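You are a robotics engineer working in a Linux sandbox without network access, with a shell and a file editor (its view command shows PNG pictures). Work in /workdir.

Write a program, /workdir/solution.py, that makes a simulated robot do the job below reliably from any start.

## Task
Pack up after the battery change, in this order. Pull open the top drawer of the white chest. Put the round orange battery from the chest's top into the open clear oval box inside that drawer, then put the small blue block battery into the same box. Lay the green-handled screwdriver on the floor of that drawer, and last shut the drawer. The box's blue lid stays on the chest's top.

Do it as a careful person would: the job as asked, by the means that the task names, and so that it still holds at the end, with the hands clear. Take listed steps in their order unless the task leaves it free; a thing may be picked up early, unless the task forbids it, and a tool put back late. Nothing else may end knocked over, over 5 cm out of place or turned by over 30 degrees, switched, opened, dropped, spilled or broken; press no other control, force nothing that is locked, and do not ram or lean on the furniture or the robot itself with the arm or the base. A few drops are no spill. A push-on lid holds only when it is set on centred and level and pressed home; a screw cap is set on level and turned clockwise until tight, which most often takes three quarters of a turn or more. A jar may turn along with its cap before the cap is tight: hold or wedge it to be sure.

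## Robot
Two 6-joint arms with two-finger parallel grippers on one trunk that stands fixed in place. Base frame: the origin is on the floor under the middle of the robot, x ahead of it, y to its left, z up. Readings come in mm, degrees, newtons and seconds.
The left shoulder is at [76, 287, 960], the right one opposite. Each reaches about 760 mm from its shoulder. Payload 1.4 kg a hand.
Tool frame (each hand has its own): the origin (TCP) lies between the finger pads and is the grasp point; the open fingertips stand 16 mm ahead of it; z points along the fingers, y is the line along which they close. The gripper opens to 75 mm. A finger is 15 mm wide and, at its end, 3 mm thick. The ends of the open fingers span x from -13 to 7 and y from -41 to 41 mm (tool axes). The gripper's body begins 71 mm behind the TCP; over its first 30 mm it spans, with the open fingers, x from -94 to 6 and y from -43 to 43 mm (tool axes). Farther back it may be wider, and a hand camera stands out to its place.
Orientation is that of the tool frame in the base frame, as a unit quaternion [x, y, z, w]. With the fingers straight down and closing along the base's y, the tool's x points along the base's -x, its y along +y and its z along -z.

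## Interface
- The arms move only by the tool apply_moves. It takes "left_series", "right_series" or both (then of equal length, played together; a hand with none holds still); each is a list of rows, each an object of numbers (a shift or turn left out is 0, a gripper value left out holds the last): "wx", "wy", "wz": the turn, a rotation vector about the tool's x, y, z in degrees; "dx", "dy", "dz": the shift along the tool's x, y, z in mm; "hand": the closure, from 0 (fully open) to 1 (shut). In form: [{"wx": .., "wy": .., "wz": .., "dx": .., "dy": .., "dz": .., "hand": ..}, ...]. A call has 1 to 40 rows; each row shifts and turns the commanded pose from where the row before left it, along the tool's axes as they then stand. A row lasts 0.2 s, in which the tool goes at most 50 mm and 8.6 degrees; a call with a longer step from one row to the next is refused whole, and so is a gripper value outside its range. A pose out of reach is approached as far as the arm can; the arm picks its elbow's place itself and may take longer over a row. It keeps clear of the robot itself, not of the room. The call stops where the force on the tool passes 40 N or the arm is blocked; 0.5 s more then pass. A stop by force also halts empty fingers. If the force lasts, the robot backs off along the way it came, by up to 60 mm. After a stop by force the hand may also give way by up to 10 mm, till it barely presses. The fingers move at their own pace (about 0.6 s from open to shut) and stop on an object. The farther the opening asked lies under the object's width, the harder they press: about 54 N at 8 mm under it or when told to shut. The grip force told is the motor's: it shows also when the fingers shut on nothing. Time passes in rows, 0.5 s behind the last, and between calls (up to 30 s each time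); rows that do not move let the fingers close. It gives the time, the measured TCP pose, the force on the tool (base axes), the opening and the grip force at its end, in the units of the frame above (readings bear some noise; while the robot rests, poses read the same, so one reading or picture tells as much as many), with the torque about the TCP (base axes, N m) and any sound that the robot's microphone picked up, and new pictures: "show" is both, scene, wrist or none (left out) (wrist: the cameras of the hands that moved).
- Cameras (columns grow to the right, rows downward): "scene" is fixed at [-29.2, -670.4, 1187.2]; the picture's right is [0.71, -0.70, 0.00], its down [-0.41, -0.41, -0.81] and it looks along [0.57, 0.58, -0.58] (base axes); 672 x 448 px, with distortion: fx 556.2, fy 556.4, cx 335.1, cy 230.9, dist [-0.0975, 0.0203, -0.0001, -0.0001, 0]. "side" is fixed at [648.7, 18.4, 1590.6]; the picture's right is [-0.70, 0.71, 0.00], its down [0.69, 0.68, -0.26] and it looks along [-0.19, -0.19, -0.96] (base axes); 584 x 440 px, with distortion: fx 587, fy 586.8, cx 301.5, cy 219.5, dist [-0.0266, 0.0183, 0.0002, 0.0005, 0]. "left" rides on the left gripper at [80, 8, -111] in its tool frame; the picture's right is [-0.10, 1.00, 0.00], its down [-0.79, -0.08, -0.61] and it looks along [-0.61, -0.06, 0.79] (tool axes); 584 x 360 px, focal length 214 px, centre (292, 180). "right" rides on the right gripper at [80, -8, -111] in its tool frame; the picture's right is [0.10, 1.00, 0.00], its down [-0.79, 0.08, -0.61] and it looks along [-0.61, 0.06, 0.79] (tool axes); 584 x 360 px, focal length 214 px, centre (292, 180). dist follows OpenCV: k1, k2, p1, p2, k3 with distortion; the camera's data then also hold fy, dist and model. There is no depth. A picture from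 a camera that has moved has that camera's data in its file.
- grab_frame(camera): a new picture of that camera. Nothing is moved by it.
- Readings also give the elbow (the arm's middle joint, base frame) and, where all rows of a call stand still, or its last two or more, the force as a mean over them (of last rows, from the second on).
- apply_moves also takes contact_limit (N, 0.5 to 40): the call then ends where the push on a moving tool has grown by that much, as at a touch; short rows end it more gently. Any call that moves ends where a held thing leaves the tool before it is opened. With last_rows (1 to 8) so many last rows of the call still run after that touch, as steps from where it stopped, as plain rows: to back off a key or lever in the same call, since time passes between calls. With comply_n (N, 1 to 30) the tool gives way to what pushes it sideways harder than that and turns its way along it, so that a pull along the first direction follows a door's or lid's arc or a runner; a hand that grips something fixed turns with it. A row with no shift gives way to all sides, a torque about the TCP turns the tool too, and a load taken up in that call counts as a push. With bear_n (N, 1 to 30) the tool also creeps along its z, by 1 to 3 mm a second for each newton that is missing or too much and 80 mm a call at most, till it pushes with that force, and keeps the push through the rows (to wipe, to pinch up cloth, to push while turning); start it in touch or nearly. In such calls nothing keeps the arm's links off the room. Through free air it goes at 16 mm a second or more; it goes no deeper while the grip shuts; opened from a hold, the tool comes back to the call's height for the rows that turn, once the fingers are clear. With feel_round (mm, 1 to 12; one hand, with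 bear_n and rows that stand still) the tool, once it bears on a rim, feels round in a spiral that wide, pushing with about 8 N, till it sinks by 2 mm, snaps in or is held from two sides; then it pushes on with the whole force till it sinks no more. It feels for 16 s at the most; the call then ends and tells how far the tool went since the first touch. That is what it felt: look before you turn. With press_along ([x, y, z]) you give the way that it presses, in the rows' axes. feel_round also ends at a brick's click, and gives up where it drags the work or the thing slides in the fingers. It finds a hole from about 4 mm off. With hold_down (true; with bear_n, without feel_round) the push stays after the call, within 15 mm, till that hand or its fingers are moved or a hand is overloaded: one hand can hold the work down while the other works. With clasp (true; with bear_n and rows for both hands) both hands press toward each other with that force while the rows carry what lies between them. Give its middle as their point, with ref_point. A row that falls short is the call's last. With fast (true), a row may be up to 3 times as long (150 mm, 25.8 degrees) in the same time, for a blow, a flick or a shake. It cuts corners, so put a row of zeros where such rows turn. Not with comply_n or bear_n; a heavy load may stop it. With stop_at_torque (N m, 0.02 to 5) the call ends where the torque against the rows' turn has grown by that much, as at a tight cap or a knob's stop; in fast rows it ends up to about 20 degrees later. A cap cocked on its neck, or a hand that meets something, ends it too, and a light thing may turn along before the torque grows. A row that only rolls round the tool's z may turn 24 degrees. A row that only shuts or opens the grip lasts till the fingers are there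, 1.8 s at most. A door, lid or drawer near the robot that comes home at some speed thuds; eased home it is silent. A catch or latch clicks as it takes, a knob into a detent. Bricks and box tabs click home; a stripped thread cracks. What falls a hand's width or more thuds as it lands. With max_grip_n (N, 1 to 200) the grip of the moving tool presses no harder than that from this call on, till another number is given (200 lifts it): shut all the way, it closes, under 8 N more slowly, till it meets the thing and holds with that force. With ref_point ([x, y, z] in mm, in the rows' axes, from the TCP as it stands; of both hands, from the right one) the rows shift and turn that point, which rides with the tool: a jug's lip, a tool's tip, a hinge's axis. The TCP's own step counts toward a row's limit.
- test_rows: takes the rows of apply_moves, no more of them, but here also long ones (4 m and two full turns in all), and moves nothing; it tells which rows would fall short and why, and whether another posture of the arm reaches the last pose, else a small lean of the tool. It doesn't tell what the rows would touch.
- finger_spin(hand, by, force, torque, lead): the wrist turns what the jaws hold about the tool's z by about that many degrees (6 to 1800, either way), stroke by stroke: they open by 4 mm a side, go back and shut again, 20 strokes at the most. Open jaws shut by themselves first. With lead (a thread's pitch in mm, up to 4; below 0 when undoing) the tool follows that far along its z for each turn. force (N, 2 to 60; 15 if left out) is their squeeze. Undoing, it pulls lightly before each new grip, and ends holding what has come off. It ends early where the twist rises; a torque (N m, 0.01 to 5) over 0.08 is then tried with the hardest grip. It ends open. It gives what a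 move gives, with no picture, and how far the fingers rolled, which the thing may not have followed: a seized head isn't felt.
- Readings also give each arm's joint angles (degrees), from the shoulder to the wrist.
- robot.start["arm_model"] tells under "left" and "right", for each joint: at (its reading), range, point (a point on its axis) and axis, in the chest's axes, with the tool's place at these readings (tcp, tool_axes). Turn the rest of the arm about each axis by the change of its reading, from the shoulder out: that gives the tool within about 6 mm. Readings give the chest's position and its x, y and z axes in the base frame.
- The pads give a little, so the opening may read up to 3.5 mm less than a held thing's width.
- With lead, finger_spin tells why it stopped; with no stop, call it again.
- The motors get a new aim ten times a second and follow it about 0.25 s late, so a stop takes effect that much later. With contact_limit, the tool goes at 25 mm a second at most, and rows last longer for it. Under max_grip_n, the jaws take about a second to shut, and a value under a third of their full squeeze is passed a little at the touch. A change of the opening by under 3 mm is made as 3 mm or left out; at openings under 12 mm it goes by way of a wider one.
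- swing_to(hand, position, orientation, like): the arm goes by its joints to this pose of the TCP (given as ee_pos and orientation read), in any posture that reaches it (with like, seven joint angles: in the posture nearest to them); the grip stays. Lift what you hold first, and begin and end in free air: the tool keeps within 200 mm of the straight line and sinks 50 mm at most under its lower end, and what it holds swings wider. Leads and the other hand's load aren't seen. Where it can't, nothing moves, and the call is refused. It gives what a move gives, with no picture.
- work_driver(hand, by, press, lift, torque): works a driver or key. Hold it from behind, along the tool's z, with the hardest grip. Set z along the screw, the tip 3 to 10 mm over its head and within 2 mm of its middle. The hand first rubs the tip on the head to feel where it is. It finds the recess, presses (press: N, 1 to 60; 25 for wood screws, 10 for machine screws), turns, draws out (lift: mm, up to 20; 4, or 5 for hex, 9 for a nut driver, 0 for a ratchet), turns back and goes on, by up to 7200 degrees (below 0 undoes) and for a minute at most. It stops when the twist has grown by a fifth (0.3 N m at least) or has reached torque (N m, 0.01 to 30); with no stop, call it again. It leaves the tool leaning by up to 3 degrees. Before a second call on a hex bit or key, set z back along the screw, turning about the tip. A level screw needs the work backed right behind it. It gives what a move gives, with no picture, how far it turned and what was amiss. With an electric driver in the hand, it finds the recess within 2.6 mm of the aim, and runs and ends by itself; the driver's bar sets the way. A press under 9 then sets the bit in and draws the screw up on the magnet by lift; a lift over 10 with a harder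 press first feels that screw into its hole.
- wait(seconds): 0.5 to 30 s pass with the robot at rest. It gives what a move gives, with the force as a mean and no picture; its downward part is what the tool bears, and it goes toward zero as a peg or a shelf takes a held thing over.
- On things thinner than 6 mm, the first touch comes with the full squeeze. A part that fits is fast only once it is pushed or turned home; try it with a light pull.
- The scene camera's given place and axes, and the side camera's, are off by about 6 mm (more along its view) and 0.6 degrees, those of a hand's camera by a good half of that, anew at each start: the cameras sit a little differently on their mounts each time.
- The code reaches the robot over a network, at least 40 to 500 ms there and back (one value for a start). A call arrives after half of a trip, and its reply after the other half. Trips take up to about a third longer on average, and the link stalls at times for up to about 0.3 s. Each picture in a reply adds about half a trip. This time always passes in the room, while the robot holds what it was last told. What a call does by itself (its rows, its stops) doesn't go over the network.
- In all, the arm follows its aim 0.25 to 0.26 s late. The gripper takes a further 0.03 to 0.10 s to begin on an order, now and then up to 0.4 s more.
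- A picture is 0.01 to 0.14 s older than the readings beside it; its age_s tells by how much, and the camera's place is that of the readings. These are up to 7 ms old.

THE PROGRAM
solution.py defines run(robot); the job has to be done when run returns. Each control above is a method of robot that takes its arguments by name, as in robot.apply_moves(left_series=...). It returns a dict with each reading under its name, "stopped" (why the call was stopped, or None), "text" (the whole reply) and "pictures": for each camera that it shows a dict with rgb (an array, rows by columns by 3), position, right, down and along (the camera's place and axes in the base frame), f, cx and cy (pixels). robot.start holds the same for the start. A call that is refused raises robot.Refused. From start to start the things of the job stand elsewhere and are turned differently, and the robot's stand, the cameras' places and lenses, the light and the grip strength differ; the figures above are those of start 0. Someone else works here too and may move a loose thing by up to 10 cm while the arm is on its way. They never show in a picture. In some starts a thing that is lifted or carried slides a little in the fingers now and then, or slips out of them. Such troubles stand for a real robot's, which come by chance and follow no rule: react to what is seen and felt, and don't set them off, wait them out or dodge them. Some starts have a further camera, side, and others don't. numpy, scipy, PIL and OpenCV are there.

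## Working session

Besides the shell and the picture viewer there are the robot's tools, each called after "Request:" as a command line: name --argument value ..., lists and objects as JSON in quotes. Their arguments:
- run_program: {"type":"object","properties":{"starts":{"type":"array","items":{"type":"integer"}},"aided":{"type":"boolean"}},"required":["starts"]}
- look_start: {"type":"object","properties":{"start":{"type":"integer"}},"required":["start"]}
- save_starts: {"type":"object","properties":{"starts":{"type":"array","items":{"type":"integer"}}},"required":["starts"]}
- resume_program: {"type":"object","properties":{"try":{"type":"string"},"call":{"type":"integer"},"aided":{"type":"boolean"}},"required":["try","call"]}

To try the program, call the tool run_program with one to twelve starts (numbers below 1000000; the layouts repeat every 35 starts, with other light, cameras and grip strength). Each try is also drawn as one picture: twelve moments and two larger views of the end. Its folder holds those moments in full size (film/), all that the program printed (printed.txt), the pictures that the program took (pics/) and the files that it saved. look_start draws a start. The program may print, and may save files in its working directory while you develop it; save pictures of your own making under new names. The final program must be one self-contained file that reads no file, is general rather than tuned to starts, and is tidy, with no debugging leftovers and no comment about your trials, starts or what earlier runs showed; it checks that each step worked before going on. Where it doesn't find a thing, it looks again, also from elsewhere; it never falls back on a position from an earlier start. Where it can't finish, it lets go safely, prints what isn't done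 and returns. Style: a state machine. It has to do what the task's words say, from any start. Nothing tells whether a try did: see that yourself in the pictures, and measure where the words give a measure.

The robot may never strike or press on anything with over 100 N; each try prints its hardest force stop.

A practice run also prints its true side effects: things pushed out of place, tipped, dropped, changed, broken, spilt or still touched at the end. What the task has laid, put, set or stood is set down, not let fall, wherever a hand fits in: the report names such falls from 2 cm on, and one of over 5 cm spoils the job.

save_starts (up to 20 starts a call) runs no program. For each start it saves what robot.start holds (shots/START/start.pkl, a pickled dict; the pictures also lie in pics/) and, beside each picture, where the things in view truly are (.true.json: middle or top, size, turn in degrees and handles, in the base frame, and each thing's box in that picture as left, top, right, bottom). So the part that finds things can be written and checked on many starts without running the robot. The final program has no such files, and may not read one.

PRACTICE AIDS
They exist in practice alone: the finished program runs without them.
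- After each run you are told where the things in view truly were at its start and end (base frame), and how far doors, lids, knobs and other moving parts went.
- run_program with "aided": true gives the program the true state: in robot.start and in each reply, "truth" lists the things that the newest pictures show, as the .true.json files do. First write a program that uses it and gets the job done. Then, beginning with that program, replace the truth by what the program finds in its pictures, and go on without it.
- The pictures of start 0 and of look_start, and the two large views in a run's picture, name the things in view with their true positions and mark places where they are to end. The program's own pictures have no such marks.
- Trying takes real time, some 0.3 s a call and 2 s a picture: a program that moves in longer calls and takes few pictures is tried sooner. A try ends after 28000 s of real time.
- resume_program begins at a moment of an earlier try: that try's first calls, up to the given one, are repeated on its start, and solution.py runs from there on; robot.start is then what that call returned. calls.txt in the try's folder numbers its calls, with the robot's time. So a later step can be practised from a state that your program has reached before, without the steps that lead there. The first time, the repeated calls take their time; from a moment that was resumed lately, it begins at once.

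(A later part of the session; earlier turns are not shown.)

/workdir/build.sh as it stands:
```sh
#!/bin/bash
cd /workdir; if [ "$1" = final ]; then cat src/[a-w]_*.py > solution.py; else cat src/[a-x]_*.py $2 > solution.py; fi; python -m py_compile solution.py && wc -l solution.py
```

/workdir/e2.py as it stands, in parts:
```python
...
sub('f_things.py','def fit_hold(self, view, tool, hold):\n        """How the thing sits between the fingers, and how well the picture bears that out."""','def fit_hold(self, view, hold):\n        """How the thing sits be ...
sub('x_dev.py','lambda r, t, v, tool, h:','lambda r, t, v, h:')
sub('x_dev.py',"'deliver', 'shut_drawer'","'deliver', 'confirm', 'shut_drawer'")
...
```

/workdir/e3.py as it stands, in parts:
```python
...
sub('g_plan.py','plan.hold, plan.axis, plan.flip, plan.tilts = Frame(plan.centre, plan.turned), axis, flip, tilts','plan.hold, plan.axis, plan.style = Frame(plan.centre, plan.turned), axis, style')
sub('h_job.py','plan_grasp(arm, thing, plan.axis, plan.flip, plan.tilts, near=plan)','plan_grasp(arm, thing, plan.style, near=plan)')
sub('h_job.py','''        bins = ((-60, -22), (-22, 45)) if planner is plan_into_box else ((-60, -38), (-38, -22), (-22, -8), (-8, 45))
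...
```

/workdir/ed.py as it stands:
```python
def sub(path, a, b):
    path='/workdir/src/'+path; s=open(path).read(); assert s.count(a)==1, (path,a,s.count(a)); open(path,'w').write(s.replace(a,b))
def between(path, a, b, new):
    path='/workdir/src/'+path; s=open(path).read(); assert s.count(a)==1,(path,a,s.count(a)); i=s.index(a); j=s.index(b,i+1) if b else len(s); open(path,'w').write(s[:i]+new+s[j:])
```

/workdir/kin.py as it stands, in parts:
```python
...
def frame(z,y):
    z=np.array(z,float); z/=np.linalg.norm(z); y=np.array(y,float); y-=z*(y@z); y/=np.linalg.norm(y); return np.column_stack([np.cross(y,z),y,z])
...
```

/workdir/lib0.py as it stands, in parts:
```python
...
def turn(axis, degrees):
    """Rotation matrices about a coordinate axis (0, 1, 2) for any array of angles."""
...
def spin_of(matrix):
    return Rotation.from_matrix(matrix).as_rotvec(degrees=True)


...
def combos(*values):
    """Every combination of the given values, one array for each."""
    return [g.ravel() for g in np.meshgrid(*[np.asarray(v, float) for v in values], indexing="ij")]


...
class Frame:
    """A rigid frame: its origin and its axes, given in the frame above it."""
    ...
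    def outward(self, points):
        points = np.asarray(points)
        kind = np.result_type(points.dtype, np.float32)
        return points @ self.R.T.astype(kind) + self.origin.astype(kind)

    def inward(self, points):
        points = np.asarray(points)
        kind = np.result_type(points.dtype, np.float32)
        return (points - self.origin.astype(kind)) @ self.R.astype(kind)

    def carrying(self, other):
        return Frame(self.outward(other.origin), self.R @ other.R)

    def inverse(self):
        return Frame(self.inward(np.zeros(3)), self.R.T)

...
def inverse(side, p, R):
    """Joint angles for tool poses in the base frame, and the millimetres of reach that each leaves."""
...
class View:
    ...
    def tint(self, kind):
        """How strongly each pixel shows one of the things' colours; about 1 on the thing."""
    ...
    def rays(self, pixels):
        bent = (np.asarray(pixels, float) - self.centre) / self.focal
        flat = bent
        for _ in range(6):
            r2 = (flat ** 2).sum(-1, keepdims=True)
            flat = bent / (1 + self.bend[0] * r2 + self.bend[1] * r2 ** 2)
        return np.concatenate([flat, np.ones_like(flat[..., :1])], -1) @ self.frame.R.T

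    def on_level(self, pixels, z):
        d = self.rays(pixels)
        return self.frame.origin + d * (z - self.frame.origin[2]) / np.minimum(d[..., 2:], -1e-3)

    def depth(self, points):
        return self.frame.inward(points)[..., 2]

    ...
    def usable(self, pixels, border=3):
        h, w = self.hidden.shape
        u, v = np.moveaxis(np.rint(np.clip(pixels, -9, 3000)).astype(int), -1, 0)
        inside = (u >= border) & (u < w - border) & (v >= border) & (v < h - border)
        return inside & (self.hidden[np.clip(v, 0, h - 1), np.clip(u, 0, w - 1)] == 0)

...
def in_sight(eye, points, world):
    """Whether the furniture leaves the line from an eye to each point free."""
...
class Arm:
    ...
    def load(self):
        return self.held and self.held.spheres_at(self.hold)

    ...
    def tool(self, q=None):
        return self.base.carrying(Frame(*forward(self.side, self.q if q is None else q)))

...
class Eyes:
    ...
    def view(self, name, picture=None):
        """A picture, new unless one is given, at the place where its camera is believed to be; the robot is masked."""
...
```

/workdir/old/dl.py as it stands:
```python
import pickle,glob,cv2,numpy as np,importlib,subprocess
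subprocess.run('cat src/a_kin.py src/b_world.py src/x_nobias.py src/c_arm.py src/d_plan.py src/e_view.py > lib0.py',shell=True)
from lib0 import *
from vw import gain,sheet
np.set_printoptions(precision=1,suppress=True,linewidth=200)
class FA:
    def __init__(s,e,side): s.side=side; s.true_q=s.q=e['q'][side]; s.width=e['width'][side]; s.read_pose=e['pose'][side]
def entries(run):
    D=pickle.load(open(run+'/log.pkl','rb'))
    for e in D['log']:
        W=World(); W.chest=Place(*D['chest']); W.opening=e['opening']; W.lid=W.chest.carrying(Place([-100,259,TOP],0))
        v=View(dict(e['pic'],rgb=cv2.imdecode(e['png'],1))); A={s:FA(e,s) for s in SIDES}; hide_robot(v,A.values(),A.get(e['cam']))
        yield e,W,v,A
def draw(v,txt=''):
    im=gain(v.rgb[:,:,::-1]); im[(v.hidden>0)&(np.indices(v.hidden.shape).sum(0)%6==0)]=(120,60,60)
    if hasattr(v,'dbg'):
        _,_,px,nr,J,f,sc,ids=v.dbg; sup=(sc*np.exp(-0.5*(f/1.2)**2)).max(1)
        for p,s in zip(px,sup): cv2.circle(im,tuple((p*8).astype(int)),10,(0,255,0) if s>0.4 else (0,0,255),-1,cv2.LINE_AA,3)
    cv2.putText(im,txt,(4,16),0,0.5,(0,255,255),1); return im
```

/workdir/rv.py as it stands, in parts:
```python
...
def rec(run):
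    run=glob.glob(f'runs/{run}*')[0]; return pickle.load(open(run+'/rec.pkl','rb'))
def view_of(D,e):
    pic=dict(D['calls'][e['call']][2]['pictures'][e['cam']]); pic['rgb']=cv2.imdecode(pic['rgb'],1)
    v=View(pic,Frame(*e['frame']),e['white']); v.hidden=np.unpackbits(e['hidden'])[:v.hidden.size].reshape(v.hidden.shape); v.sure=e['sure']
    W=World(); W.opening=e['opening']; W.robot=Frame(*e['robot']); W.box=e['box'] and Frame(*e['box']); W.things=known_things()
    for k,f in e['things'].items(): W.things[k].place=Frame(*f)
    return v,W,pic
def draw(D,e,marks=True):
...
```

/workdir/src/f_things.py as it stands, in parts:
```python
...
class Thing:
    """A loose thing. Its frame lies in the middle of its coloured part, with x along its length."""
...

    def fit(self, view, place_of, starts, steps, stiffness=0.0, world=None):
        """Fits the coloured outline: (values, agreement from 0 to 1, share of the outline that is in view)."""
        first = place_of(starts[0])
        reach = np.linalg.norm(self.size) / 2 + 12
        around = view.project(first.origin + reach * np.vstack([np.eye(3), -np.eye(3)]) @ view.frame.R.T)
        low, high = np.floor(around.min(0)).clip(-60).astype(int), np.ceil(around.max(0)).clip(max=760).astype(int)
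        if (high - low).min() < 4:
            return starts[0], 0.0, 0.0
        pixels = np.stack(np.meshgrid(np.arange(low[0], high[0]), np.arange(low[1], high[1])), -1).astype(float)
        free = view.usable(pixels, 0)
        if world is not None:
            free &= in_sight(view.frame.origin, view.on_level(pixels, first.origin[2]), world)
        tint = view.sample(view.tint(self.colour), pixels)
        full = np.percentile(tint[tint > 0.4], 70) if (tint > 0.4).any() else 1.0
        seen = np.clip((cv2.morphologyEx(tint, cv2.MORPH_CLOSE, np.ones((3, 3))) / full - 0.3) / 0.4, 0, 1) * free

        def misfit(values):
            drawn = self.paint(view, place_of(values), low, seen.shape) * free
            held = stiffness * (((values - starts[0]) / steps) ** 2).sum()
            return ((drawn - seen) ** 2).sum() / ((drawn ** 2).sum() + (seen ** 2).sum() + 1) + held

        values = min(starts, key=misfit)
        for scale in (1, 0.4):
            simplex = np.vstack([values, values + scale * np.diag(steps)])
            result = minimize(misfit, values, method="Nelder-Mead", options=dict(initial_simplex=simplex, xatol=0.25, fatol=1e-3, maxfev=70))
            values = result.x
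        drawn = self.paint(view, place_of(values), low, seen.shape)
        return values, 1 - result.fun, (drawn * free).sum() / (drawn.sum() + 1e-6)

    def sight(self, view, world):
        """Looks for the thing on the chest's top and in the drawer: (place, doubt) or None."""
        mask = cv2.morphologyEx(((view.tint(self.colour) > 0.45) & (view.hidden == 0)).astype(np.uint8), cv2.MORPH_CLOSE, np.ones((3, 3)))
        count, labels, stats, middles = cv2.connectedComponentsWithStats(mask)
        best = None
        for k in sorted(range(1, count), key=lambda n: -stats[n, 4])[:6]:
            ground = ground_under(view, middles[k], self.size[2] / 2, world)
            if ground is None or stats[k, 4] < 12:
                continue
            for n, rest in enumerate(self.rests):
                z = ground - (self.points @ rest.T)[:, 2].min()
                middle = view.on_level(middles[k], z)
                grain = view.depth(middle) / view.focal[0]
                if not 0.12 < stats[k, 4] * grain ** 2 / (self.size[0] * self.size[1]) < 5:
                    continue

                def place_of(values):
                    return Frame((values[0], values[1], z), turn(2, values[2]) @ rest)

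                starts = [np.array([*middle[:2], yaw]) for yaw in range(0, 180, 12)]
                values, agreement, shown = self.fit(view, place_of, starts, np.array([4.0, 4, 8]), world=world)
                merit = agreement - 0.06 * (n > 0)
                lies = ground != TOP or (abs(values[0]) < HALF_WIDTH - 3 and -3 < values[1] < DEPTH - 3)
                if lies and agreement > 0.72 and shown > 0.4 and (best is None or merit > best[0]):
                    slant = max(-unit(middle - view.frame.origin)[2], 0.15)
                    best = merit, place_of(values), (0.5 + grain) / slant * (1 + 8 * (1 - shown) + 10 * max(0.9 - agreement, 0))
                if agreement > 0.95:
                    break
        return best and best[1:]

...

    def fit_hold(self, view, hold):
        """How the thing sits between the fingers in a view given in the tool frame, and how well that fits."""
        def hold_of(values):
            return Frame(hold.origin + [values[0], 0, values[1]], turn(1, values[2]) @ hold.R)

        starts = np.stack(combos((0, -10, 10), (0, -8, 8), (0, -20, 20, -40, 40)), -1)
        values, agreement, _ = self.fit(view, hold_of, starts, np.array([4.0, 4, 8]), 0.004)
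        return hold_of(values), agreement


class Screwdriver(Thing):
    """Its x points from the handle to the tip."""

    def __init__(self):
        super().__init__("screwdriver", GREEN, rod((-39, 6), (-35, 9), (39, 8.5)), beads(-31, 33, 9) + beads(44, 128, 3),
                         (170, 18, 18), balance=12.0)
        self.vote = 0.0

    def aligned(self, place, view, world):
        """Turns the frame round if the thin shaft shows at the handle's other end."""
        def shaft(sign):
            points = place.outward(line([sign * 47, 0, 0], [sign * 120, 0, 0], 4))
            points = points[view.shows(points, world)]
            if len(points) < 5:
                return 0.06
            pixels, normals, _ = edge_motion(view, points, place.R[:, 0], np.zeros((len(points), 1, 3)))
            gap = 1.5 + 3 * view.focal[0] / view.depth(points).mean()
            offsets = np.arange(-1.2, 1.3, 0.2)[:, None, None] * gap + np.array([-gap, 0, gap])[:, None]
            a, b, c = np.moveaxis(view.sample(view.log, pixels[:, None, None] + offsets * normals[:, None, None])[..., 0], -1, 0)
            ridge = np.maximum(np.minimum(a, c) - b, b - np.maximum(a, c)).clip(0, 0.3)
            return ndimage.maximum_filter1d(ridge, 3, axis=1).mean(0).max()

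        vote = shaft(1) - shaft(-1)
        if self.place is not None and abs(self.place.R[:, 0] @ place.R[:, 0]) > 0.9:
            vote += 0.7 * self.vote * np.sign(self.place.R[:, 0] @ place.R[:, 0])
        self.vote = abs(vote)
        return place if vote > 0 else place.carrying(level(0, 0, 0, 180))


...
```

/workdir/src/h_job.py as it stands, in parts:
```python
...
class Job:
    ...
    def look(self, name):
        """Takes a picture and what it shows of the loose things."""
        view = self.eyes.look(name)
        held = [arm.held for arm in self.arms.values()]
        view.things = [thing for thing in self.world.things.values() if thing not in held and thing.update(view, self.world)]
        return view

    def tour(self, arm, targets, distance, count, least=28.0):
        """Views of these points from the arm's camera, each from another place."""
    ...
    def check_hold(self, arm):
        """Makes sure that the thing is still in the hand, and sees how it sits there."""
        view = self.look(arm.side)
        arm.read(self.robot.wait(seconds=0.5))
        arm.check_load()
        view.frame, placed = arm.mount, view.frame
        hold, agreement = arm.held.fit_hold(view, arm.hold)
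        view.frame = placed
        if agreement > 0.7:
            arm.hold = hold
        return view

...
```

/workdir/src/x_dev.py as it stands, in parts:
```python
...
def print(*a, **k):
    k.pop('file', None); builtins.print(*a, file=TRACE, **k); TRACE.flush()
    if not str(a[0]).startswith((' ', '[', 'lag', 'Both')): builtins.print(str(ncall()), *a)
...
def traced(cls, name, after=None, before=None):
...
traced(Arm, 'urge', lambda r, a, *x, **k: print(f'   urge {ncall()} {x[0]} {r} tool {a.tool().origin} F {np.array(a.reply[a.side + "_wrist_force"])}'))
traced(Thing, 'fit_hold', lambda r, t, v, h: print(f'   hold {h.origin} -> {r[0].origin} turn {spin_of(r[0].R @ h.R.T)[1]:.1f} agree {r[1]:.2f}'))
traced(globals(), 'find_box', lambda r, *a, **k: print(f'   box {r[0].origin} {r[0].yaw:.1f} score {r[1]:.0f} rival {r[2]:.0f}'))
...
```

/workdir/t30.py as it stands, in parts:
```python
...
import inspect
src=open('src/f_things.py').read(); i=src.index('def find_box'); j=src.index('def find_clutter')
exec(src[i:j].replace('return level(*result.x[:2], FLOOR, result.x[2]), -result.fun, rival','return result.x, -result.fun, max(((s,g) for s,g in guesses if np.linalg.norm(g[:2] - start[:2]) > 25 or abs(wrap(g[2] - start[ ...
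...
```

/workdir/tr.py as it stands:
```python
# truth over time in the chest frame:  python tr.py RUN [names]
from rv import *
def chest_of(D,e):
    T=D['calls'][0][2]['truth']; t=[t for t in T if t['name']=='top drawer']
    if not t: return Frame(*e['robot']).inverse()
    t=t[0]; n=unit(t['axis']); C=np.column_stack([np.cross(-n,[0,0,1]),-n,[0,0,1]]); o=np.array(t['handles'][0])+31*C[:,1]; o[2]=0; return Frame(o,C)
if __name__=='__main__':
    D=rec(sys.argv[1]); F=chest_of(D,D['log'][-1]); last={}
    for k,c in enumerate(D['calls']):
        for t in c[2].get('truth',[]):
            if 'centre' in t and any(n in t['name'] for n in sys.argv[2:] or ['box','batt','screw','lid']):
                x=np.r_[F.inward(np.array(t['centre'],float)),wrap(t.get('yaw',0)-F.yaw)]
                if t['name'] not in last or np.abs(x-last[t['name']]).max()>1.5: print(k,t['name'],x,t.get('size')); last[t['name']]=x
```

```bash
cd /workdir && export OMP_NUM_THREADS=1 OPENBLAS_NUM_THREADS=1 && cat > hv.py <<'E'
# crops of held things with their tint:  python hv.py run:call,call ...
from rv import *
ims=[]
for a in sys.argv[1:]:
    run,cs=a.split(':'); D=rec(run)
    for c in cs.split(','):
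        e=[e for e in D['log'] if e['call']==int(c)][0]; v,W,pic=view_of(D,e); t=[t for t in W.things.values() if t.name==e['held'][0]][0]
        im=draw(D,e); tint=cv2.applyColorMap(np.clip(v.tint(t.colour)*170,0,255).astype(np.uint8),cv2.COLORMAP_VIRIDIS); tint[(v.hidden>0)&(np.indices(v.hidden.shape).sum(0)%4==0)]=(0,0,160)
        ims.append(cv2.resize(np.vstack([im[90:270,220:364],tint[90:270,220:364]]),None,fx=2,fy=2,interpolation=cv2.INTER_CUBIC))
cv2.imwrite('v/m.png',np.hstack(ims))
E
python hv.py 017_start4:77,80,82,85; grep -h "hold \[" runs/01[567]*/trace.txt | awk '{print $NF}' | sort -n | tr '\n' ' '
```

```text
0.60 0.73 0.75 0.75 0.76 0.80 0.82 0.82 0.83 0.84 0.85 0.85 0.85 0.85 0.87 0.87 0.87 0.87 0.88 0.89 0.89 0.89 0.89 0.90 0.90 0.91 0.91 0.91 0.92 0.92 0.92 0.92 0.92 0.92 0.92 0.92 0.93 0.93 0.93 0.93 0.94 0.94 0.94 0.95 0.95 0.95 0.95 0.95 0.95 0.95 0.96 0.96 0.96 0.96 0.96 0.96 0.97 0.97 0.97 0.97 0.97 0.97 0.97 0.97 0.97 0.97 0.97 0.97 0.97 0.97 0.97 0.97 0.97 0.97 0.97 0.98 0.98 0.98 0.98 0.98 0.98 0.98 0.98 0.98 0.98 0.98 0.98 0.98 0.98 0.98 0.98 0.98 0.98 0.98 0.99 0.99 0.99 0.99 0.99 0.99 0.99 0.99 0.99 0.99 0.99 0.99 0.99 0.99 0.99 0.99 0.99 1.00 1.00 1.00 1.00 1.00 1.00 1.00 1.00 1.00 1.00 1.00 1.00 1.00 1.00 
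```

View /workdir/v/m.png

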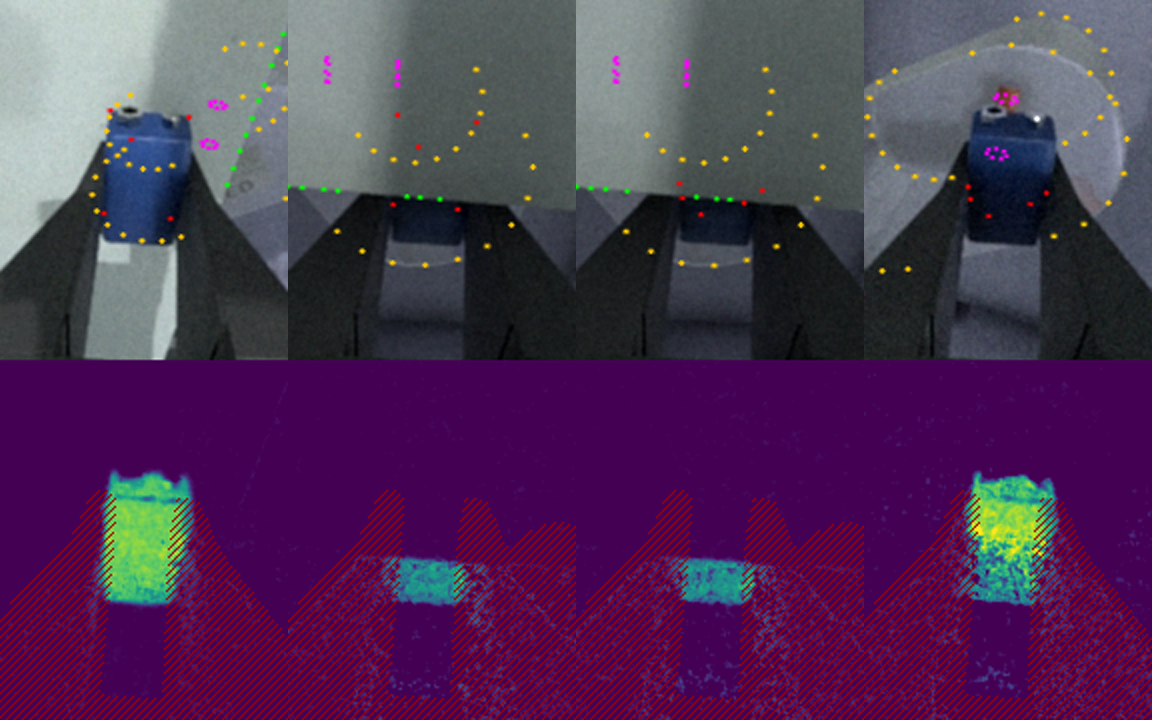

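```bash
cd /workdir && export OMP_NUM_THREADS=1 OPENBLAS_NUM_THREADS=1 && python - <<'E'
from ed import *
sub('f_things.py','def fit(self, view, place_of, starts, steps, stiffness=0.0, world=None):','def fit(self, view, world, place_of, starts, stiffness=0.0):')
sub('f_things.py','''        first = place_of(starts[0])
        reach''','''        first, steps = place_of(starts[0]), np.array([4.0, 4, 8])
        reach''')
sub('f_things.py','''        free = view.usable(pixels, 0)
        if world is not None:
            free &= in_sight(view.frame.origin, view.on_level(pixels, first.origin[2]), world)
''','''        eye, depth = view.frame.origin, view.depth(first.origin)
        depths = np.clip(view.depth(view.on_level(pixels, first.origin[2])), 0.6 * depth, depth)
        free = view.usable(pixels, 0) & in_sight(eye, eye + view.rays(pixels) * depths[..., None], world)
''')
sub('f_things.py','self.fit(view, place_of, starts, np.array([4.0, 4, 8]), world=world)','self.fit(view, world, place_of, starts)')
between('f_things.py','    def fit_hold(','class Screwdriver','''    def fit_hold(self, view, world, tool, hold):
        """How the thing sits between the fingers: as the view shows it, or as before if it shows too little."""
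        def hold_of(values):
            return Frame(hold.origin + [values[0], 0, values[1]], turn(1, values[2]) @ hold.R)

        starts = np.stack(combos((0, -10, 10), (0, -8, 8), (0, -20, 20, -40, 40)), -1)
        values, agreement, shown = self.fit(view, world, lambda values: tool.carrying(hold_of(values)), starts, 0.004)
        return hold_of(values) if agreement > 0.74 and shown > 0.4 else hold


''')
between('h_job.py','        view.frame, placed = arm.mount, view.frame','        return view\n\n    def check_box','''        arm.hold = arm.held.fit_hold(view, self.world, view.frame.carrying(arm.mount.inverse()), arm.hold)
''')
sub('x_dev.py',"""traced(Thing, 'fit_hold', lambda r, t, v, h: print(f'   hold {h.origin} -> {r[0].origin} turn {spin_of(r[0].R @ h.R.T)[1]:.1f} agree {r[1]:.2f}'))""",
"""traced(Thing, 'fit', lambda r, t, *a: setattr(t, 'last_fit', r))
traced(Thing, 'fit_hold', lambda r, t, v, w, tool, h: print(f'   hold {h.origin} -> {r.origin} turn {spin_of(r.R @ h.R.T)[1]:.1f} shown {t.last_fit[2]:.2f} agree {t.last_fit[1]:.2f}'))""")
E
cat > t31.py <<'E'
# hold fits against truth
from tr import *
NM={'orange battery':('zinc-carbon battery','cell',-4.5,0),'blue battery':('block battery','block',1.9,90),'screwdriver':('cross-head screwdriver','driver',-45.5,0)}
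f0=Thing.fit
def f1(s,*a):
    s.r=f0(s,*a); return s.r
Thing.fit=f1; E={}
for a in sys.argv[1:]:
  for run in sorted(glob.glob(f'runs/{a}*')):
    D=pickle.load(open(run+'/rec.pkl','rb')); F=chest_of(D,D['log'][-1]).carrying(Frame((-2.5,2,0))); out=[]; hold=None
    for e in D['log']:
        if not e['held']: hold=None; continue
        v,W,_=view_of(D,e); tn,key,off,dy=NM[e['held'][0]]; t=W.things[key]; tool=v.frame.carrying(Frame(*e['mount']).inverse())
        h0=hold or Frame(*e['held'][1:]); hold=t.fit_hold(v,W,tool,h0)
        tr={x['name']:x for x in D['calls'][e['call']][2].get('truth',[])}.get(tn)
        if tr:
            c=F.inward(np.array(tr['centre'],float))-tool.carrying(hold).R[:,0]*(-off if key=='driver' else 0); e0,e1=[np.linalg.norm(tool.outward(h.origin)-c) for h in (h0,hold)]; E.setdefault(key,[]).append((e0,e1))
            if e1>8 or t.r[2]<.5 or t.r[1]<.8: out.append(f"{e['call']}{key[0]} {e0:.0f}->{e1:.0f} sh{t.r[2]:.2f} ag{t.r[1]:.2f}")
    print(run[5:],*out,sep=' | ')
for k,x in E.items(): print(k,np.mean(x,0),np.max(x,0))
E
python t31.py 016 017; ./build.sh
```

```text
016_start13
016_start18 | 129c 6->9 sh1.00 ag0.87
016_start20 | 80c 14->14 sh0.00 ag0.99 | 83c 15->15 sh0.00 ag0.99 | 149d 8->9 sh0.71 ag0.97 | 152d 11->11 sh0.70 ag0.98
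016_start22 | 54c 4->4 sh0.00 ag0.99 | 57c 4->4 sh0.00 ag0.99
016_start29 | 56c 12->12 sh0.00 ag1.00 | 59c 12->12 sh0.00 ag1.00
016_start3 | 78c 4->4 sh0.00 ag1.00 | 81c 4->4 sh0.00 ag1.00
016_start31 | 59c 4->9 sh1.00 ag0.82 | 124d 6->11 sh0.87 ag0.97 | 127d 13->13 sh0.89 ag0.98
016_start6 | 57c 15->15 sh0.00 ag0.99 | 60c 17->17 sh0.00 ag0.99
017_start1 | 57c 2->2 sh0.04 ag0.85 | 60c 4->4 sh0.00 ag0.99
017_start11 | 56c 6->6 sh0.43 ag0.60 | 59c 6->8 sh0.44 ag0.93 | 85b 4->2 sh0.81 ag0.75
017_start14 | 52c 5->5 sh0.00 ag1.00 | 55c 7->7 sh0.00 ag1.00
017_start23 | 52c 5->6 sh0.47 ag0.94 | 55c 5->6 sh0.47 ag0.97
017_start24 | 67c 7->7 sh0.00 ag0.98 | 70c 9->9 sh0.00 ag0.75
017_start4 | 52c 4->4 sh0.47 ag0.99 | 55c 2->2 sh0.47 ag0.99 | 80b 5->5 sh0.29 ag0.88 | 82b 6->6 sh0.29 ag0.88
017_start5 | 90b 6->8 sh0.83 ag0.98
017_start8 | 60c 8->10 sh1.00 ag0.87
cell [6.3 7.2] [17. 17.]
block [4.7 5.4] [8.1 8.2]
driver [5.1 5.5] [12.8 13. ]
2069 solution.py
```

```bash
cd /workdir && export OMP_NUM_THREADS=1 OPENBLAS_NUM_THREADS=1 && python hv.py 016_start6:57 016_start29:56 016_start20:80 017_start8:60 016_start31:124; for r in 016_start6 016_start29 016_start20; do grep -m1 -A14 "pick orange" runs/$r/trace.txt | grep "plan_grasp\|grip\|trim" | tail -4; grep -m1 "hold \[" runs/$r/trace.txt; python tr.py $r zinc | head -5; done
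```

```text
    plan_grasp right cost 73 [-69.5  -2.  -44.9  13.9   1.2] p [-65.5  57.8 615.3] fall 0
   trim 49 [ 0.   0.1 -0.6] at [-60.9  53.5 623. ]
   trim 54 [-0.3  1.1  0.6] at [-65.5  57.8 615.3]
   grip 55 0 -> 12.8 tool [-64.6  60.8 615.7]
   hold [-2.7  0.  22.4] -> [-2.4  0.  22.3] turn -10.5 agree 0.99
0 zinc-carbon battery [-73.5  85.  610.   90. ] [50.0, 14.0, 14.0]
55 zinc-carbon battery [-94.   87.1 610.  139. ] [50.0, 14.0, 14.0]
56 zinc-carbon battery [-66.5  60.9 638.  140. ] [50.0, 14.0, 14.0]
59 zinc-carbon battery [-83.4 -60.7 549.  129. ] [50.0, 14.0, 14.0]
62 zinc-carbon battery [-84.1 -64.2 548.  130. ] [50.0, 14.0, 14.0]
    plan_grasp right cost 44 [-50.5   0.    8.2  13.5   1.2] p [-101.4   95.2  617.4] fall 0
   trim 49 [0.4 0.2 0.6] at [-97.1  93.5 626.3]
   trim 53 [-0.9 -0.3  0.6] at [-101.4   95.2  617.4]
   grip 54 0 -> 12.7 tool [-103.9   95.9  617.9]
   hold [-7.8  0.  21.2] -> [-8.1  0.  21. ] turn 3.0 agree 1.00
0 zinc-carbon battery [-126.6  105.5  610.   165. ] [50.0, 14.0, 14.0]
54 zinc-carbon battery [-127.3  110.4  610.   160. ] [50.0, 14.0, 14.0]
55 zinc-carbon battery [-106.8   98.4  646.   160. ] [50.0, 14.0, 14.0]
58 zinc-carbon battery [-118.8 -135.7  555.  -123. ] [50.0, 14.0, 14.0]
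61 zinc-carbon battery [-121.6 -137.1  555.  -124. ] [50.0, 14.0, 14.0]
    plan_grasp right cost 22 [-68.7  -3.2 -22.    0.2   1.4] p [-55.1  69.7 615.3] fall 0
   trim 72 [-0.6  0.3 -0.2] at [-51.4  64.3 622.8]
   trim 77 [-1.8 -0.6  1.6] at [-55.1  69.7 615.3]
   grip 78 0 -> 12.9 tool [-53.3  73.1 615.9]
   hold [2.  0.  9.5] -> [ 3.   0.  10.2] turn -9.3 agree 0.99
0 zinc-carbon battery [-62.9  84.3 610.  102. ] [50.0, 14.0, 14.0]
78 zinc-carbon battery [-64.3  88.5 610.  123. ] [50.0, 14.0, 14.0]
79 zinc-carbon battery [-45.3  66.6 631.  124. ] [50.0, 14.0, 14.0]
82 zinc-carbon battery [-63.6 -32.4 575.  149. ] [50.0, 14.0, 14.0]
85 zinc-carbon battery [-58.7 -33.1 568.  149. ] [50.0, 14.0, 14.0]
```

View /workdir/v/m.png

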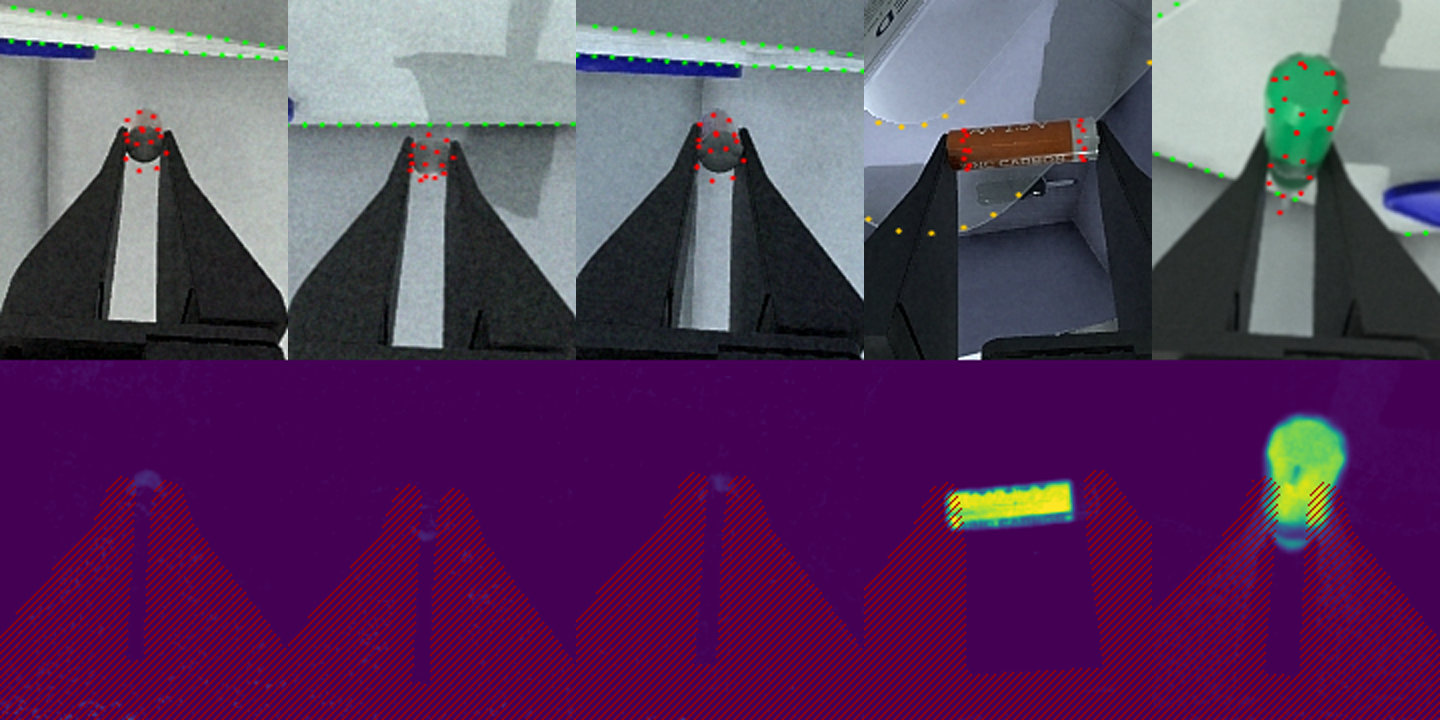

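Request:
run_program --starts '[15,16,17,19,21,25,26,27]' --aided true

```text
start 15: the program ran to its end; ended at 374 s after 196 calls; force stops 0; side effects: none; picture: runs/018_start15/film.png
truly, at the start (base frame, mm): top drawer middle [628.0, -144.0, 464.0], slid to 0.0 (shut 0.0, open 300.0); zinc-carbon battery middle [534.0, -112.0, 610.0], turned -24.0 degrees; block battery middle [492.0, -144.0, 612.0], turned -45.0 degrees; cross-head screwdriver middle [599.0, -257.0, 612.0], turned -157.0 degrees
truly, at the end (base frame, mm): top drawer middle [628.0, -144.0, 464.0], slid to 0.1 (shut 0.0, open 300.0)
truly, parts that move: top drawer slides from 0 (shut) to 300 (open) mm: 0 at the start, 0 to 291.7 on the way, 0.1 at the end; drawer lock turns from 0 (shut) to 90 (open) degrees: -0 at the start, -0 to -0 on the way, -0 at the end; middle drawer slides from 0 (shut) to 300 (open) mm: 0 at the start, 0 to 0 on the way, 0 at the end; bottom drawer slides from 0 (shut) to 300 (open) mm: 0 at the start, 0 to 0 on the way, 0 at the end; locking bar slides from 0 (shut) to 4 (open) mm: -0 at the start, -0 to -0 on the way, -0 at the end
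122 deliver: the screwdriver doesn't fit in this way

start 16: the program ran to its end; ended at 246 s after 130 calls; force stops 0; side effects: none; picture: runs/018_start16/film.png
truly, at the start (base frame, mm): top drawer middle [392.0, -595.0, 464.0], slid to 0.0 (shut 0.0, open 300.0); zinc-carbon battery middle [505.0, -519.0, 610.0], turned 147.0 degrees; block battery middle [296.0, -500.0, 612.0], turned -90.0 degrees; cross-head screwdriver middle [228.0, -712.0, 612.0], turned -60.0 degrees; blue box lid middle [490.0, -710.0, 608.0], turned -180.0 degrees
truly, at the end (base frame, mm): top drawer middle [392.0, -595.0, 464.0], slid to -0.0 (shut 0.0, open 300.0); zinc-carbon battery middle [444.0, -599.0, 435.0], turned 139.0 degrees; block battery middle [422.0, -616.0, 441.0], turned -109.0 degrees; cross-head screwdriver middle [295.0, -673.0, 434.0], turned -62.0 degrees
truly, parts that move: top drawer slides from 0 (shut) to 300 (open) mm: 0 at the start, 0 to 292.4 on the way, -0 at the end; drawer lock turns from 0 (shut) to 90 (open) degrees: -0 at the start, -0 to -0 on the way, -0 at the end; middle drawer slides from 0 (shut) to 300 (open) mm: 0 at the start, 0 to 0 on the way, 0 at the end; bottom drawer slides from 0 (shut) to 300 (open) mm: 0 at the start, 0 to 0 on the way, 0 at the end; locking bar slides from 0 (shut) to 4 (open) mm: -0 at the start, -0 to -0 on the way, -0 at the end

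start 17: the program ran to its end; ended at 467 s after 200 calls; force stops 2, the hardest at 45 N; side effects: none; picture: runs/018_start17/film.png
truly, at the start (base frame, mm): top drawer middle [557.0, -73.0, 464.0], slid to 0.0 (shut 0.0, open 300.0); zinc-carbon battery middle [587.0, -68.0, 610.0], turned -89.0 degrees; block battery middle [421.0, -74.0, 612.0], turned -45.0 degrees; cross-head screwdriver middle [533.0, -185.0, 612.0], turned 33.0 degrees; blue box lid middle [707.0, -85.0, 608.0], turned -135.0 degrees
truly, at the end (base frame, mm): top drawer middle [557.0, -73.0, 464.0], slid to -0.0 (shut 0.0, open 300.0)
truly, parts that move: top drawer slides from 0 (shut) to 300 (open) mm: 0 at the start, 0 to 291.1 on the way, -0 at the end; drawer lock turns from 0 (shut) to 90 (open) degrees: -0 at the start, -0 to -0 on the way, -0 at the end; middle drawer slides from 0 (shut) to 300 (open) mm: 0 at the start, 0 to 0 on the way, 0 at the end; bottom drawer slides from 0 (shut) to 300 (open) mm: 0 at the start, 0 to 0 on the way, 0 at the end; locking bar slides from 0 (shut) to 4 (open) mm: -0 at the start, -0 to -0 on the way, -0 at the end
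97 deliver: the hand is held up with the blue battery
104 deliver: the clear box has been moved

start 19: the program ran to its end; ended at 355 s after 161 calls; force stops 0; side effects: none; picture: runs/018_start19/film.png
truly, at the start (base frame, mm): top drawer middle [698.0, -144.0, 464.0], slid to 0.0 (shut 0.0, open 300.0); zinc-carbon battery middle [694.0, -149.0, 610.0], turned -53.0 degrees; block battery middle [563.0, -144.0, 612.0], turned -45.0 degrees; cross-head screwdriver middle [699.0, -287.0, 612.0], turned -56.0 degrees
truly, at the end (base frame, mm): top drawer middle [698.0, -144.0, 464.0], slid to 0.0 (shut 0.0, open 300.0)
truly, parts that move: top drawer slides from 0 (shut) to 300 (open) mm: 0 at the start, 0 to 288.9 on the way, 0 at the end; middle drawer slides from 0 (shut) to 300 (open) mm: 0 at the start, 0 to 0 on the way, 0 at the end; bottom drawer slides from 0 (shut) to 300 (open) mm: 0 at the start, 0 to 0 on the way, 0 at the end; drawer lock turns from 0 (shut) to 90 (open) degrees: -0 at the start, -0 to -0 on the way, -0 at the end; locking bar slides from 0 (shut) to 4 (open) mm: -0 at the start, -0 to -0 on the way, -0 at the end

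start 21: the program ran to its end; ended at 333 s after 172 calls; force stops 0; side effects: none; picture: runs/018_start21/film.png
truly, at the start (base frame, mm): top drawer middle [442.0, -345.0, 464.0], slid to 0.0 (shut 0.0, open 300.0); zinc-carbon battery middle [583.0, -279.0, 610.0], turned -133.0 degrees; block battery middle [346.0, -250.0, 612.0], turned -90.0 degrees; cross-head screwdriver middle [388.0, -380.0, 612.0], turned 0.0 degrees; blue box lid middle [540.0, -460.0, 608.0], turned -180.0 degrees
truly, at the end (base frame, mm): top drawer middle [442.0, -345.0, 464.0], slid to 0.6 (shut 0.0, open 300.0)
truly, parts that move: top drawer slides from 0 (shut) to 300 (open) mm: 0 at the start, 0 to 293.8 on the way, 0.6 at the end; drawer lock turns from 0 (shut) to 90 (open) degrees: -0 at the start, -0 to -0 on the way, -0 at the end; middle drawer slides from 0 (shut) to 300 (open) mm: 0 at the start, 0 to 0 on the way, 0 at the end; bottom drawer slides from 0 (shut) to 300 (open) mm: 0 at the start, 0 to 0 on the way, 0 at the end; locking bar slides from 0 (shut) to 4 (open) mm: -0 at the start, -0 to -0 on the way, -0 at the end

start 25: the program ran to its end; ended at 809 s after 361 calls; force stops 0; side effects: none; picture: runs/018_start25/film.png
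truly, at the start (base frame, mm): top drawer middle [698.0, -73.0, 464.0], slid to 0.0 (shut 0.0, open 300.0); zinc-carbon battery middle [636.0, -149.0, 610.0], turned 159.0 degrees; block battery middle [563.0, -74.0, 612.0], turned -45.0 degrees; cross-head screwdriver middle [535.0, -213.0, 612.0], turned -51.0 degrees
truly, at the end (base frame, mm): top drawer middle [698.0, -73.0, 464.0], slid to 0.0 (shut 0.0, open 300.0)
truly, parts that move: top drawer slides from 0 (shut) to 300 (open) mm: 0 at the start, 0 to 294 on the way, 0 at the end; middle drawer slides from 0 (shut) to 300 (open) mm: 0 at the start, 0 to 0 on the way, 0 at the end; bottom drawer slides from 0 (shut) to 300 (open) mm: 0 at the start, 0 to 0 on the way, 0 at the end; drawer lock turns from 0 (shut) to 90 (open) degrees: -0 at the start, -0 to -0 on the way, -0 at the end; locking bar slides from 0 (shut) to 4 (open) mm: -0 at the start, -0 to -0 on the way, -0 at the end
204 deliver: the screwdriver doesn't fit in this way
286 deliver: the screwdriver doesn't fit in this way

start 26: the program ran to its end; ended at 355 s after 178 calls; force stops 0; side effects: none; picture: runs/018_start26/film.png
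truly, at the start (base frame, mm): top drawer middle [628.0, -144.0, 464.0], slid to 0.0 (shut 0.0, open 300.0); zinc-carbon battery middle [662.0, 21.0, 610.0], turned -109.0 degrees; block battery middle [492.0, -144.0, 612.0], turned -45.0 degrees; cross-head screwdriver middle [614.0, -216.0, 612.0], turned -135.0 degrees
truly, at the end (base frame, mm): top drawer middle [628.0, -144.0, 464.0], slid to 0.2 (shut 0.0, open 300.0)
truly, parts that move: top drawer slides from 0 (shut) to 300 (open) mm: 0 at the start, 0 to 293.3 on the way, 0.2 at the end; drawer lock turns from 0 (shut) to 90 (open) degrees: -0 at the start, -0 to -0 on the way, -0 at the end; middle drawer slides from 0 (shut) to 300 (open) mm: 0 at the start, 0 to 0 on the way, 0 at the end; bottom drawer slides from 0 (shut) to 300 (open) mm: 0 at the start, 0 to 0 on the way, 0 at the end; locking bar slides from 0 (shut) to 4 (open) mm: -0 at the start, -0 to -0 on the way, -0 at the end

start 27: the program ran to its end; ended at 297 s after 153 calls; force stops 0; side effects: none; picture: runs/018_start27/film.png
truly, at the start (base frame, mm): top drawer middle [392.0, -545.0, 464.0], slid to 0.0 (shut 0.0, open 300.0); zinc-carbon battery middle [325.0, -506.0, 610.0], turned 127.0 degrees; block battery middle [296.0, -450.0, 612.0], turned -90.0 degrees; cross-head screwdriver middle [219.0, -522.0, 612.0], turned -90.0 degrees; blue box lid middle [490.0, -660.0, 608.0], turned -180.0 degrees
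truly, at the end (base frame, mm): top drawer middle [392.0, -545.0, 464.0], slid to 0.0 (shut 0.0, open 300.0)
truly, parts that move: top drawer slides from 0 (shut) to 300 (open) mm: 0 at the start, 0 to 292.4 on the way, 0 at the end; drawer lock turns from 0 (shut) to 90 (open) degrees: -0 at the start, -0 to -0 on the way, -0 at the end; middle drawer slides from 0 (shut) to 300 (open) mm: 0 at the start, 0 to 0 on the way, 0 at the end; bottom drawer slides from 0 (shut) to 300 (open) mm: 0 at the start, 0 to 0 on the way, 0 at the end; locking bar slides from 0 (shut) to 4 (open) mm: -0 at the start, -0 to -0 on the way, -0 at the end
```

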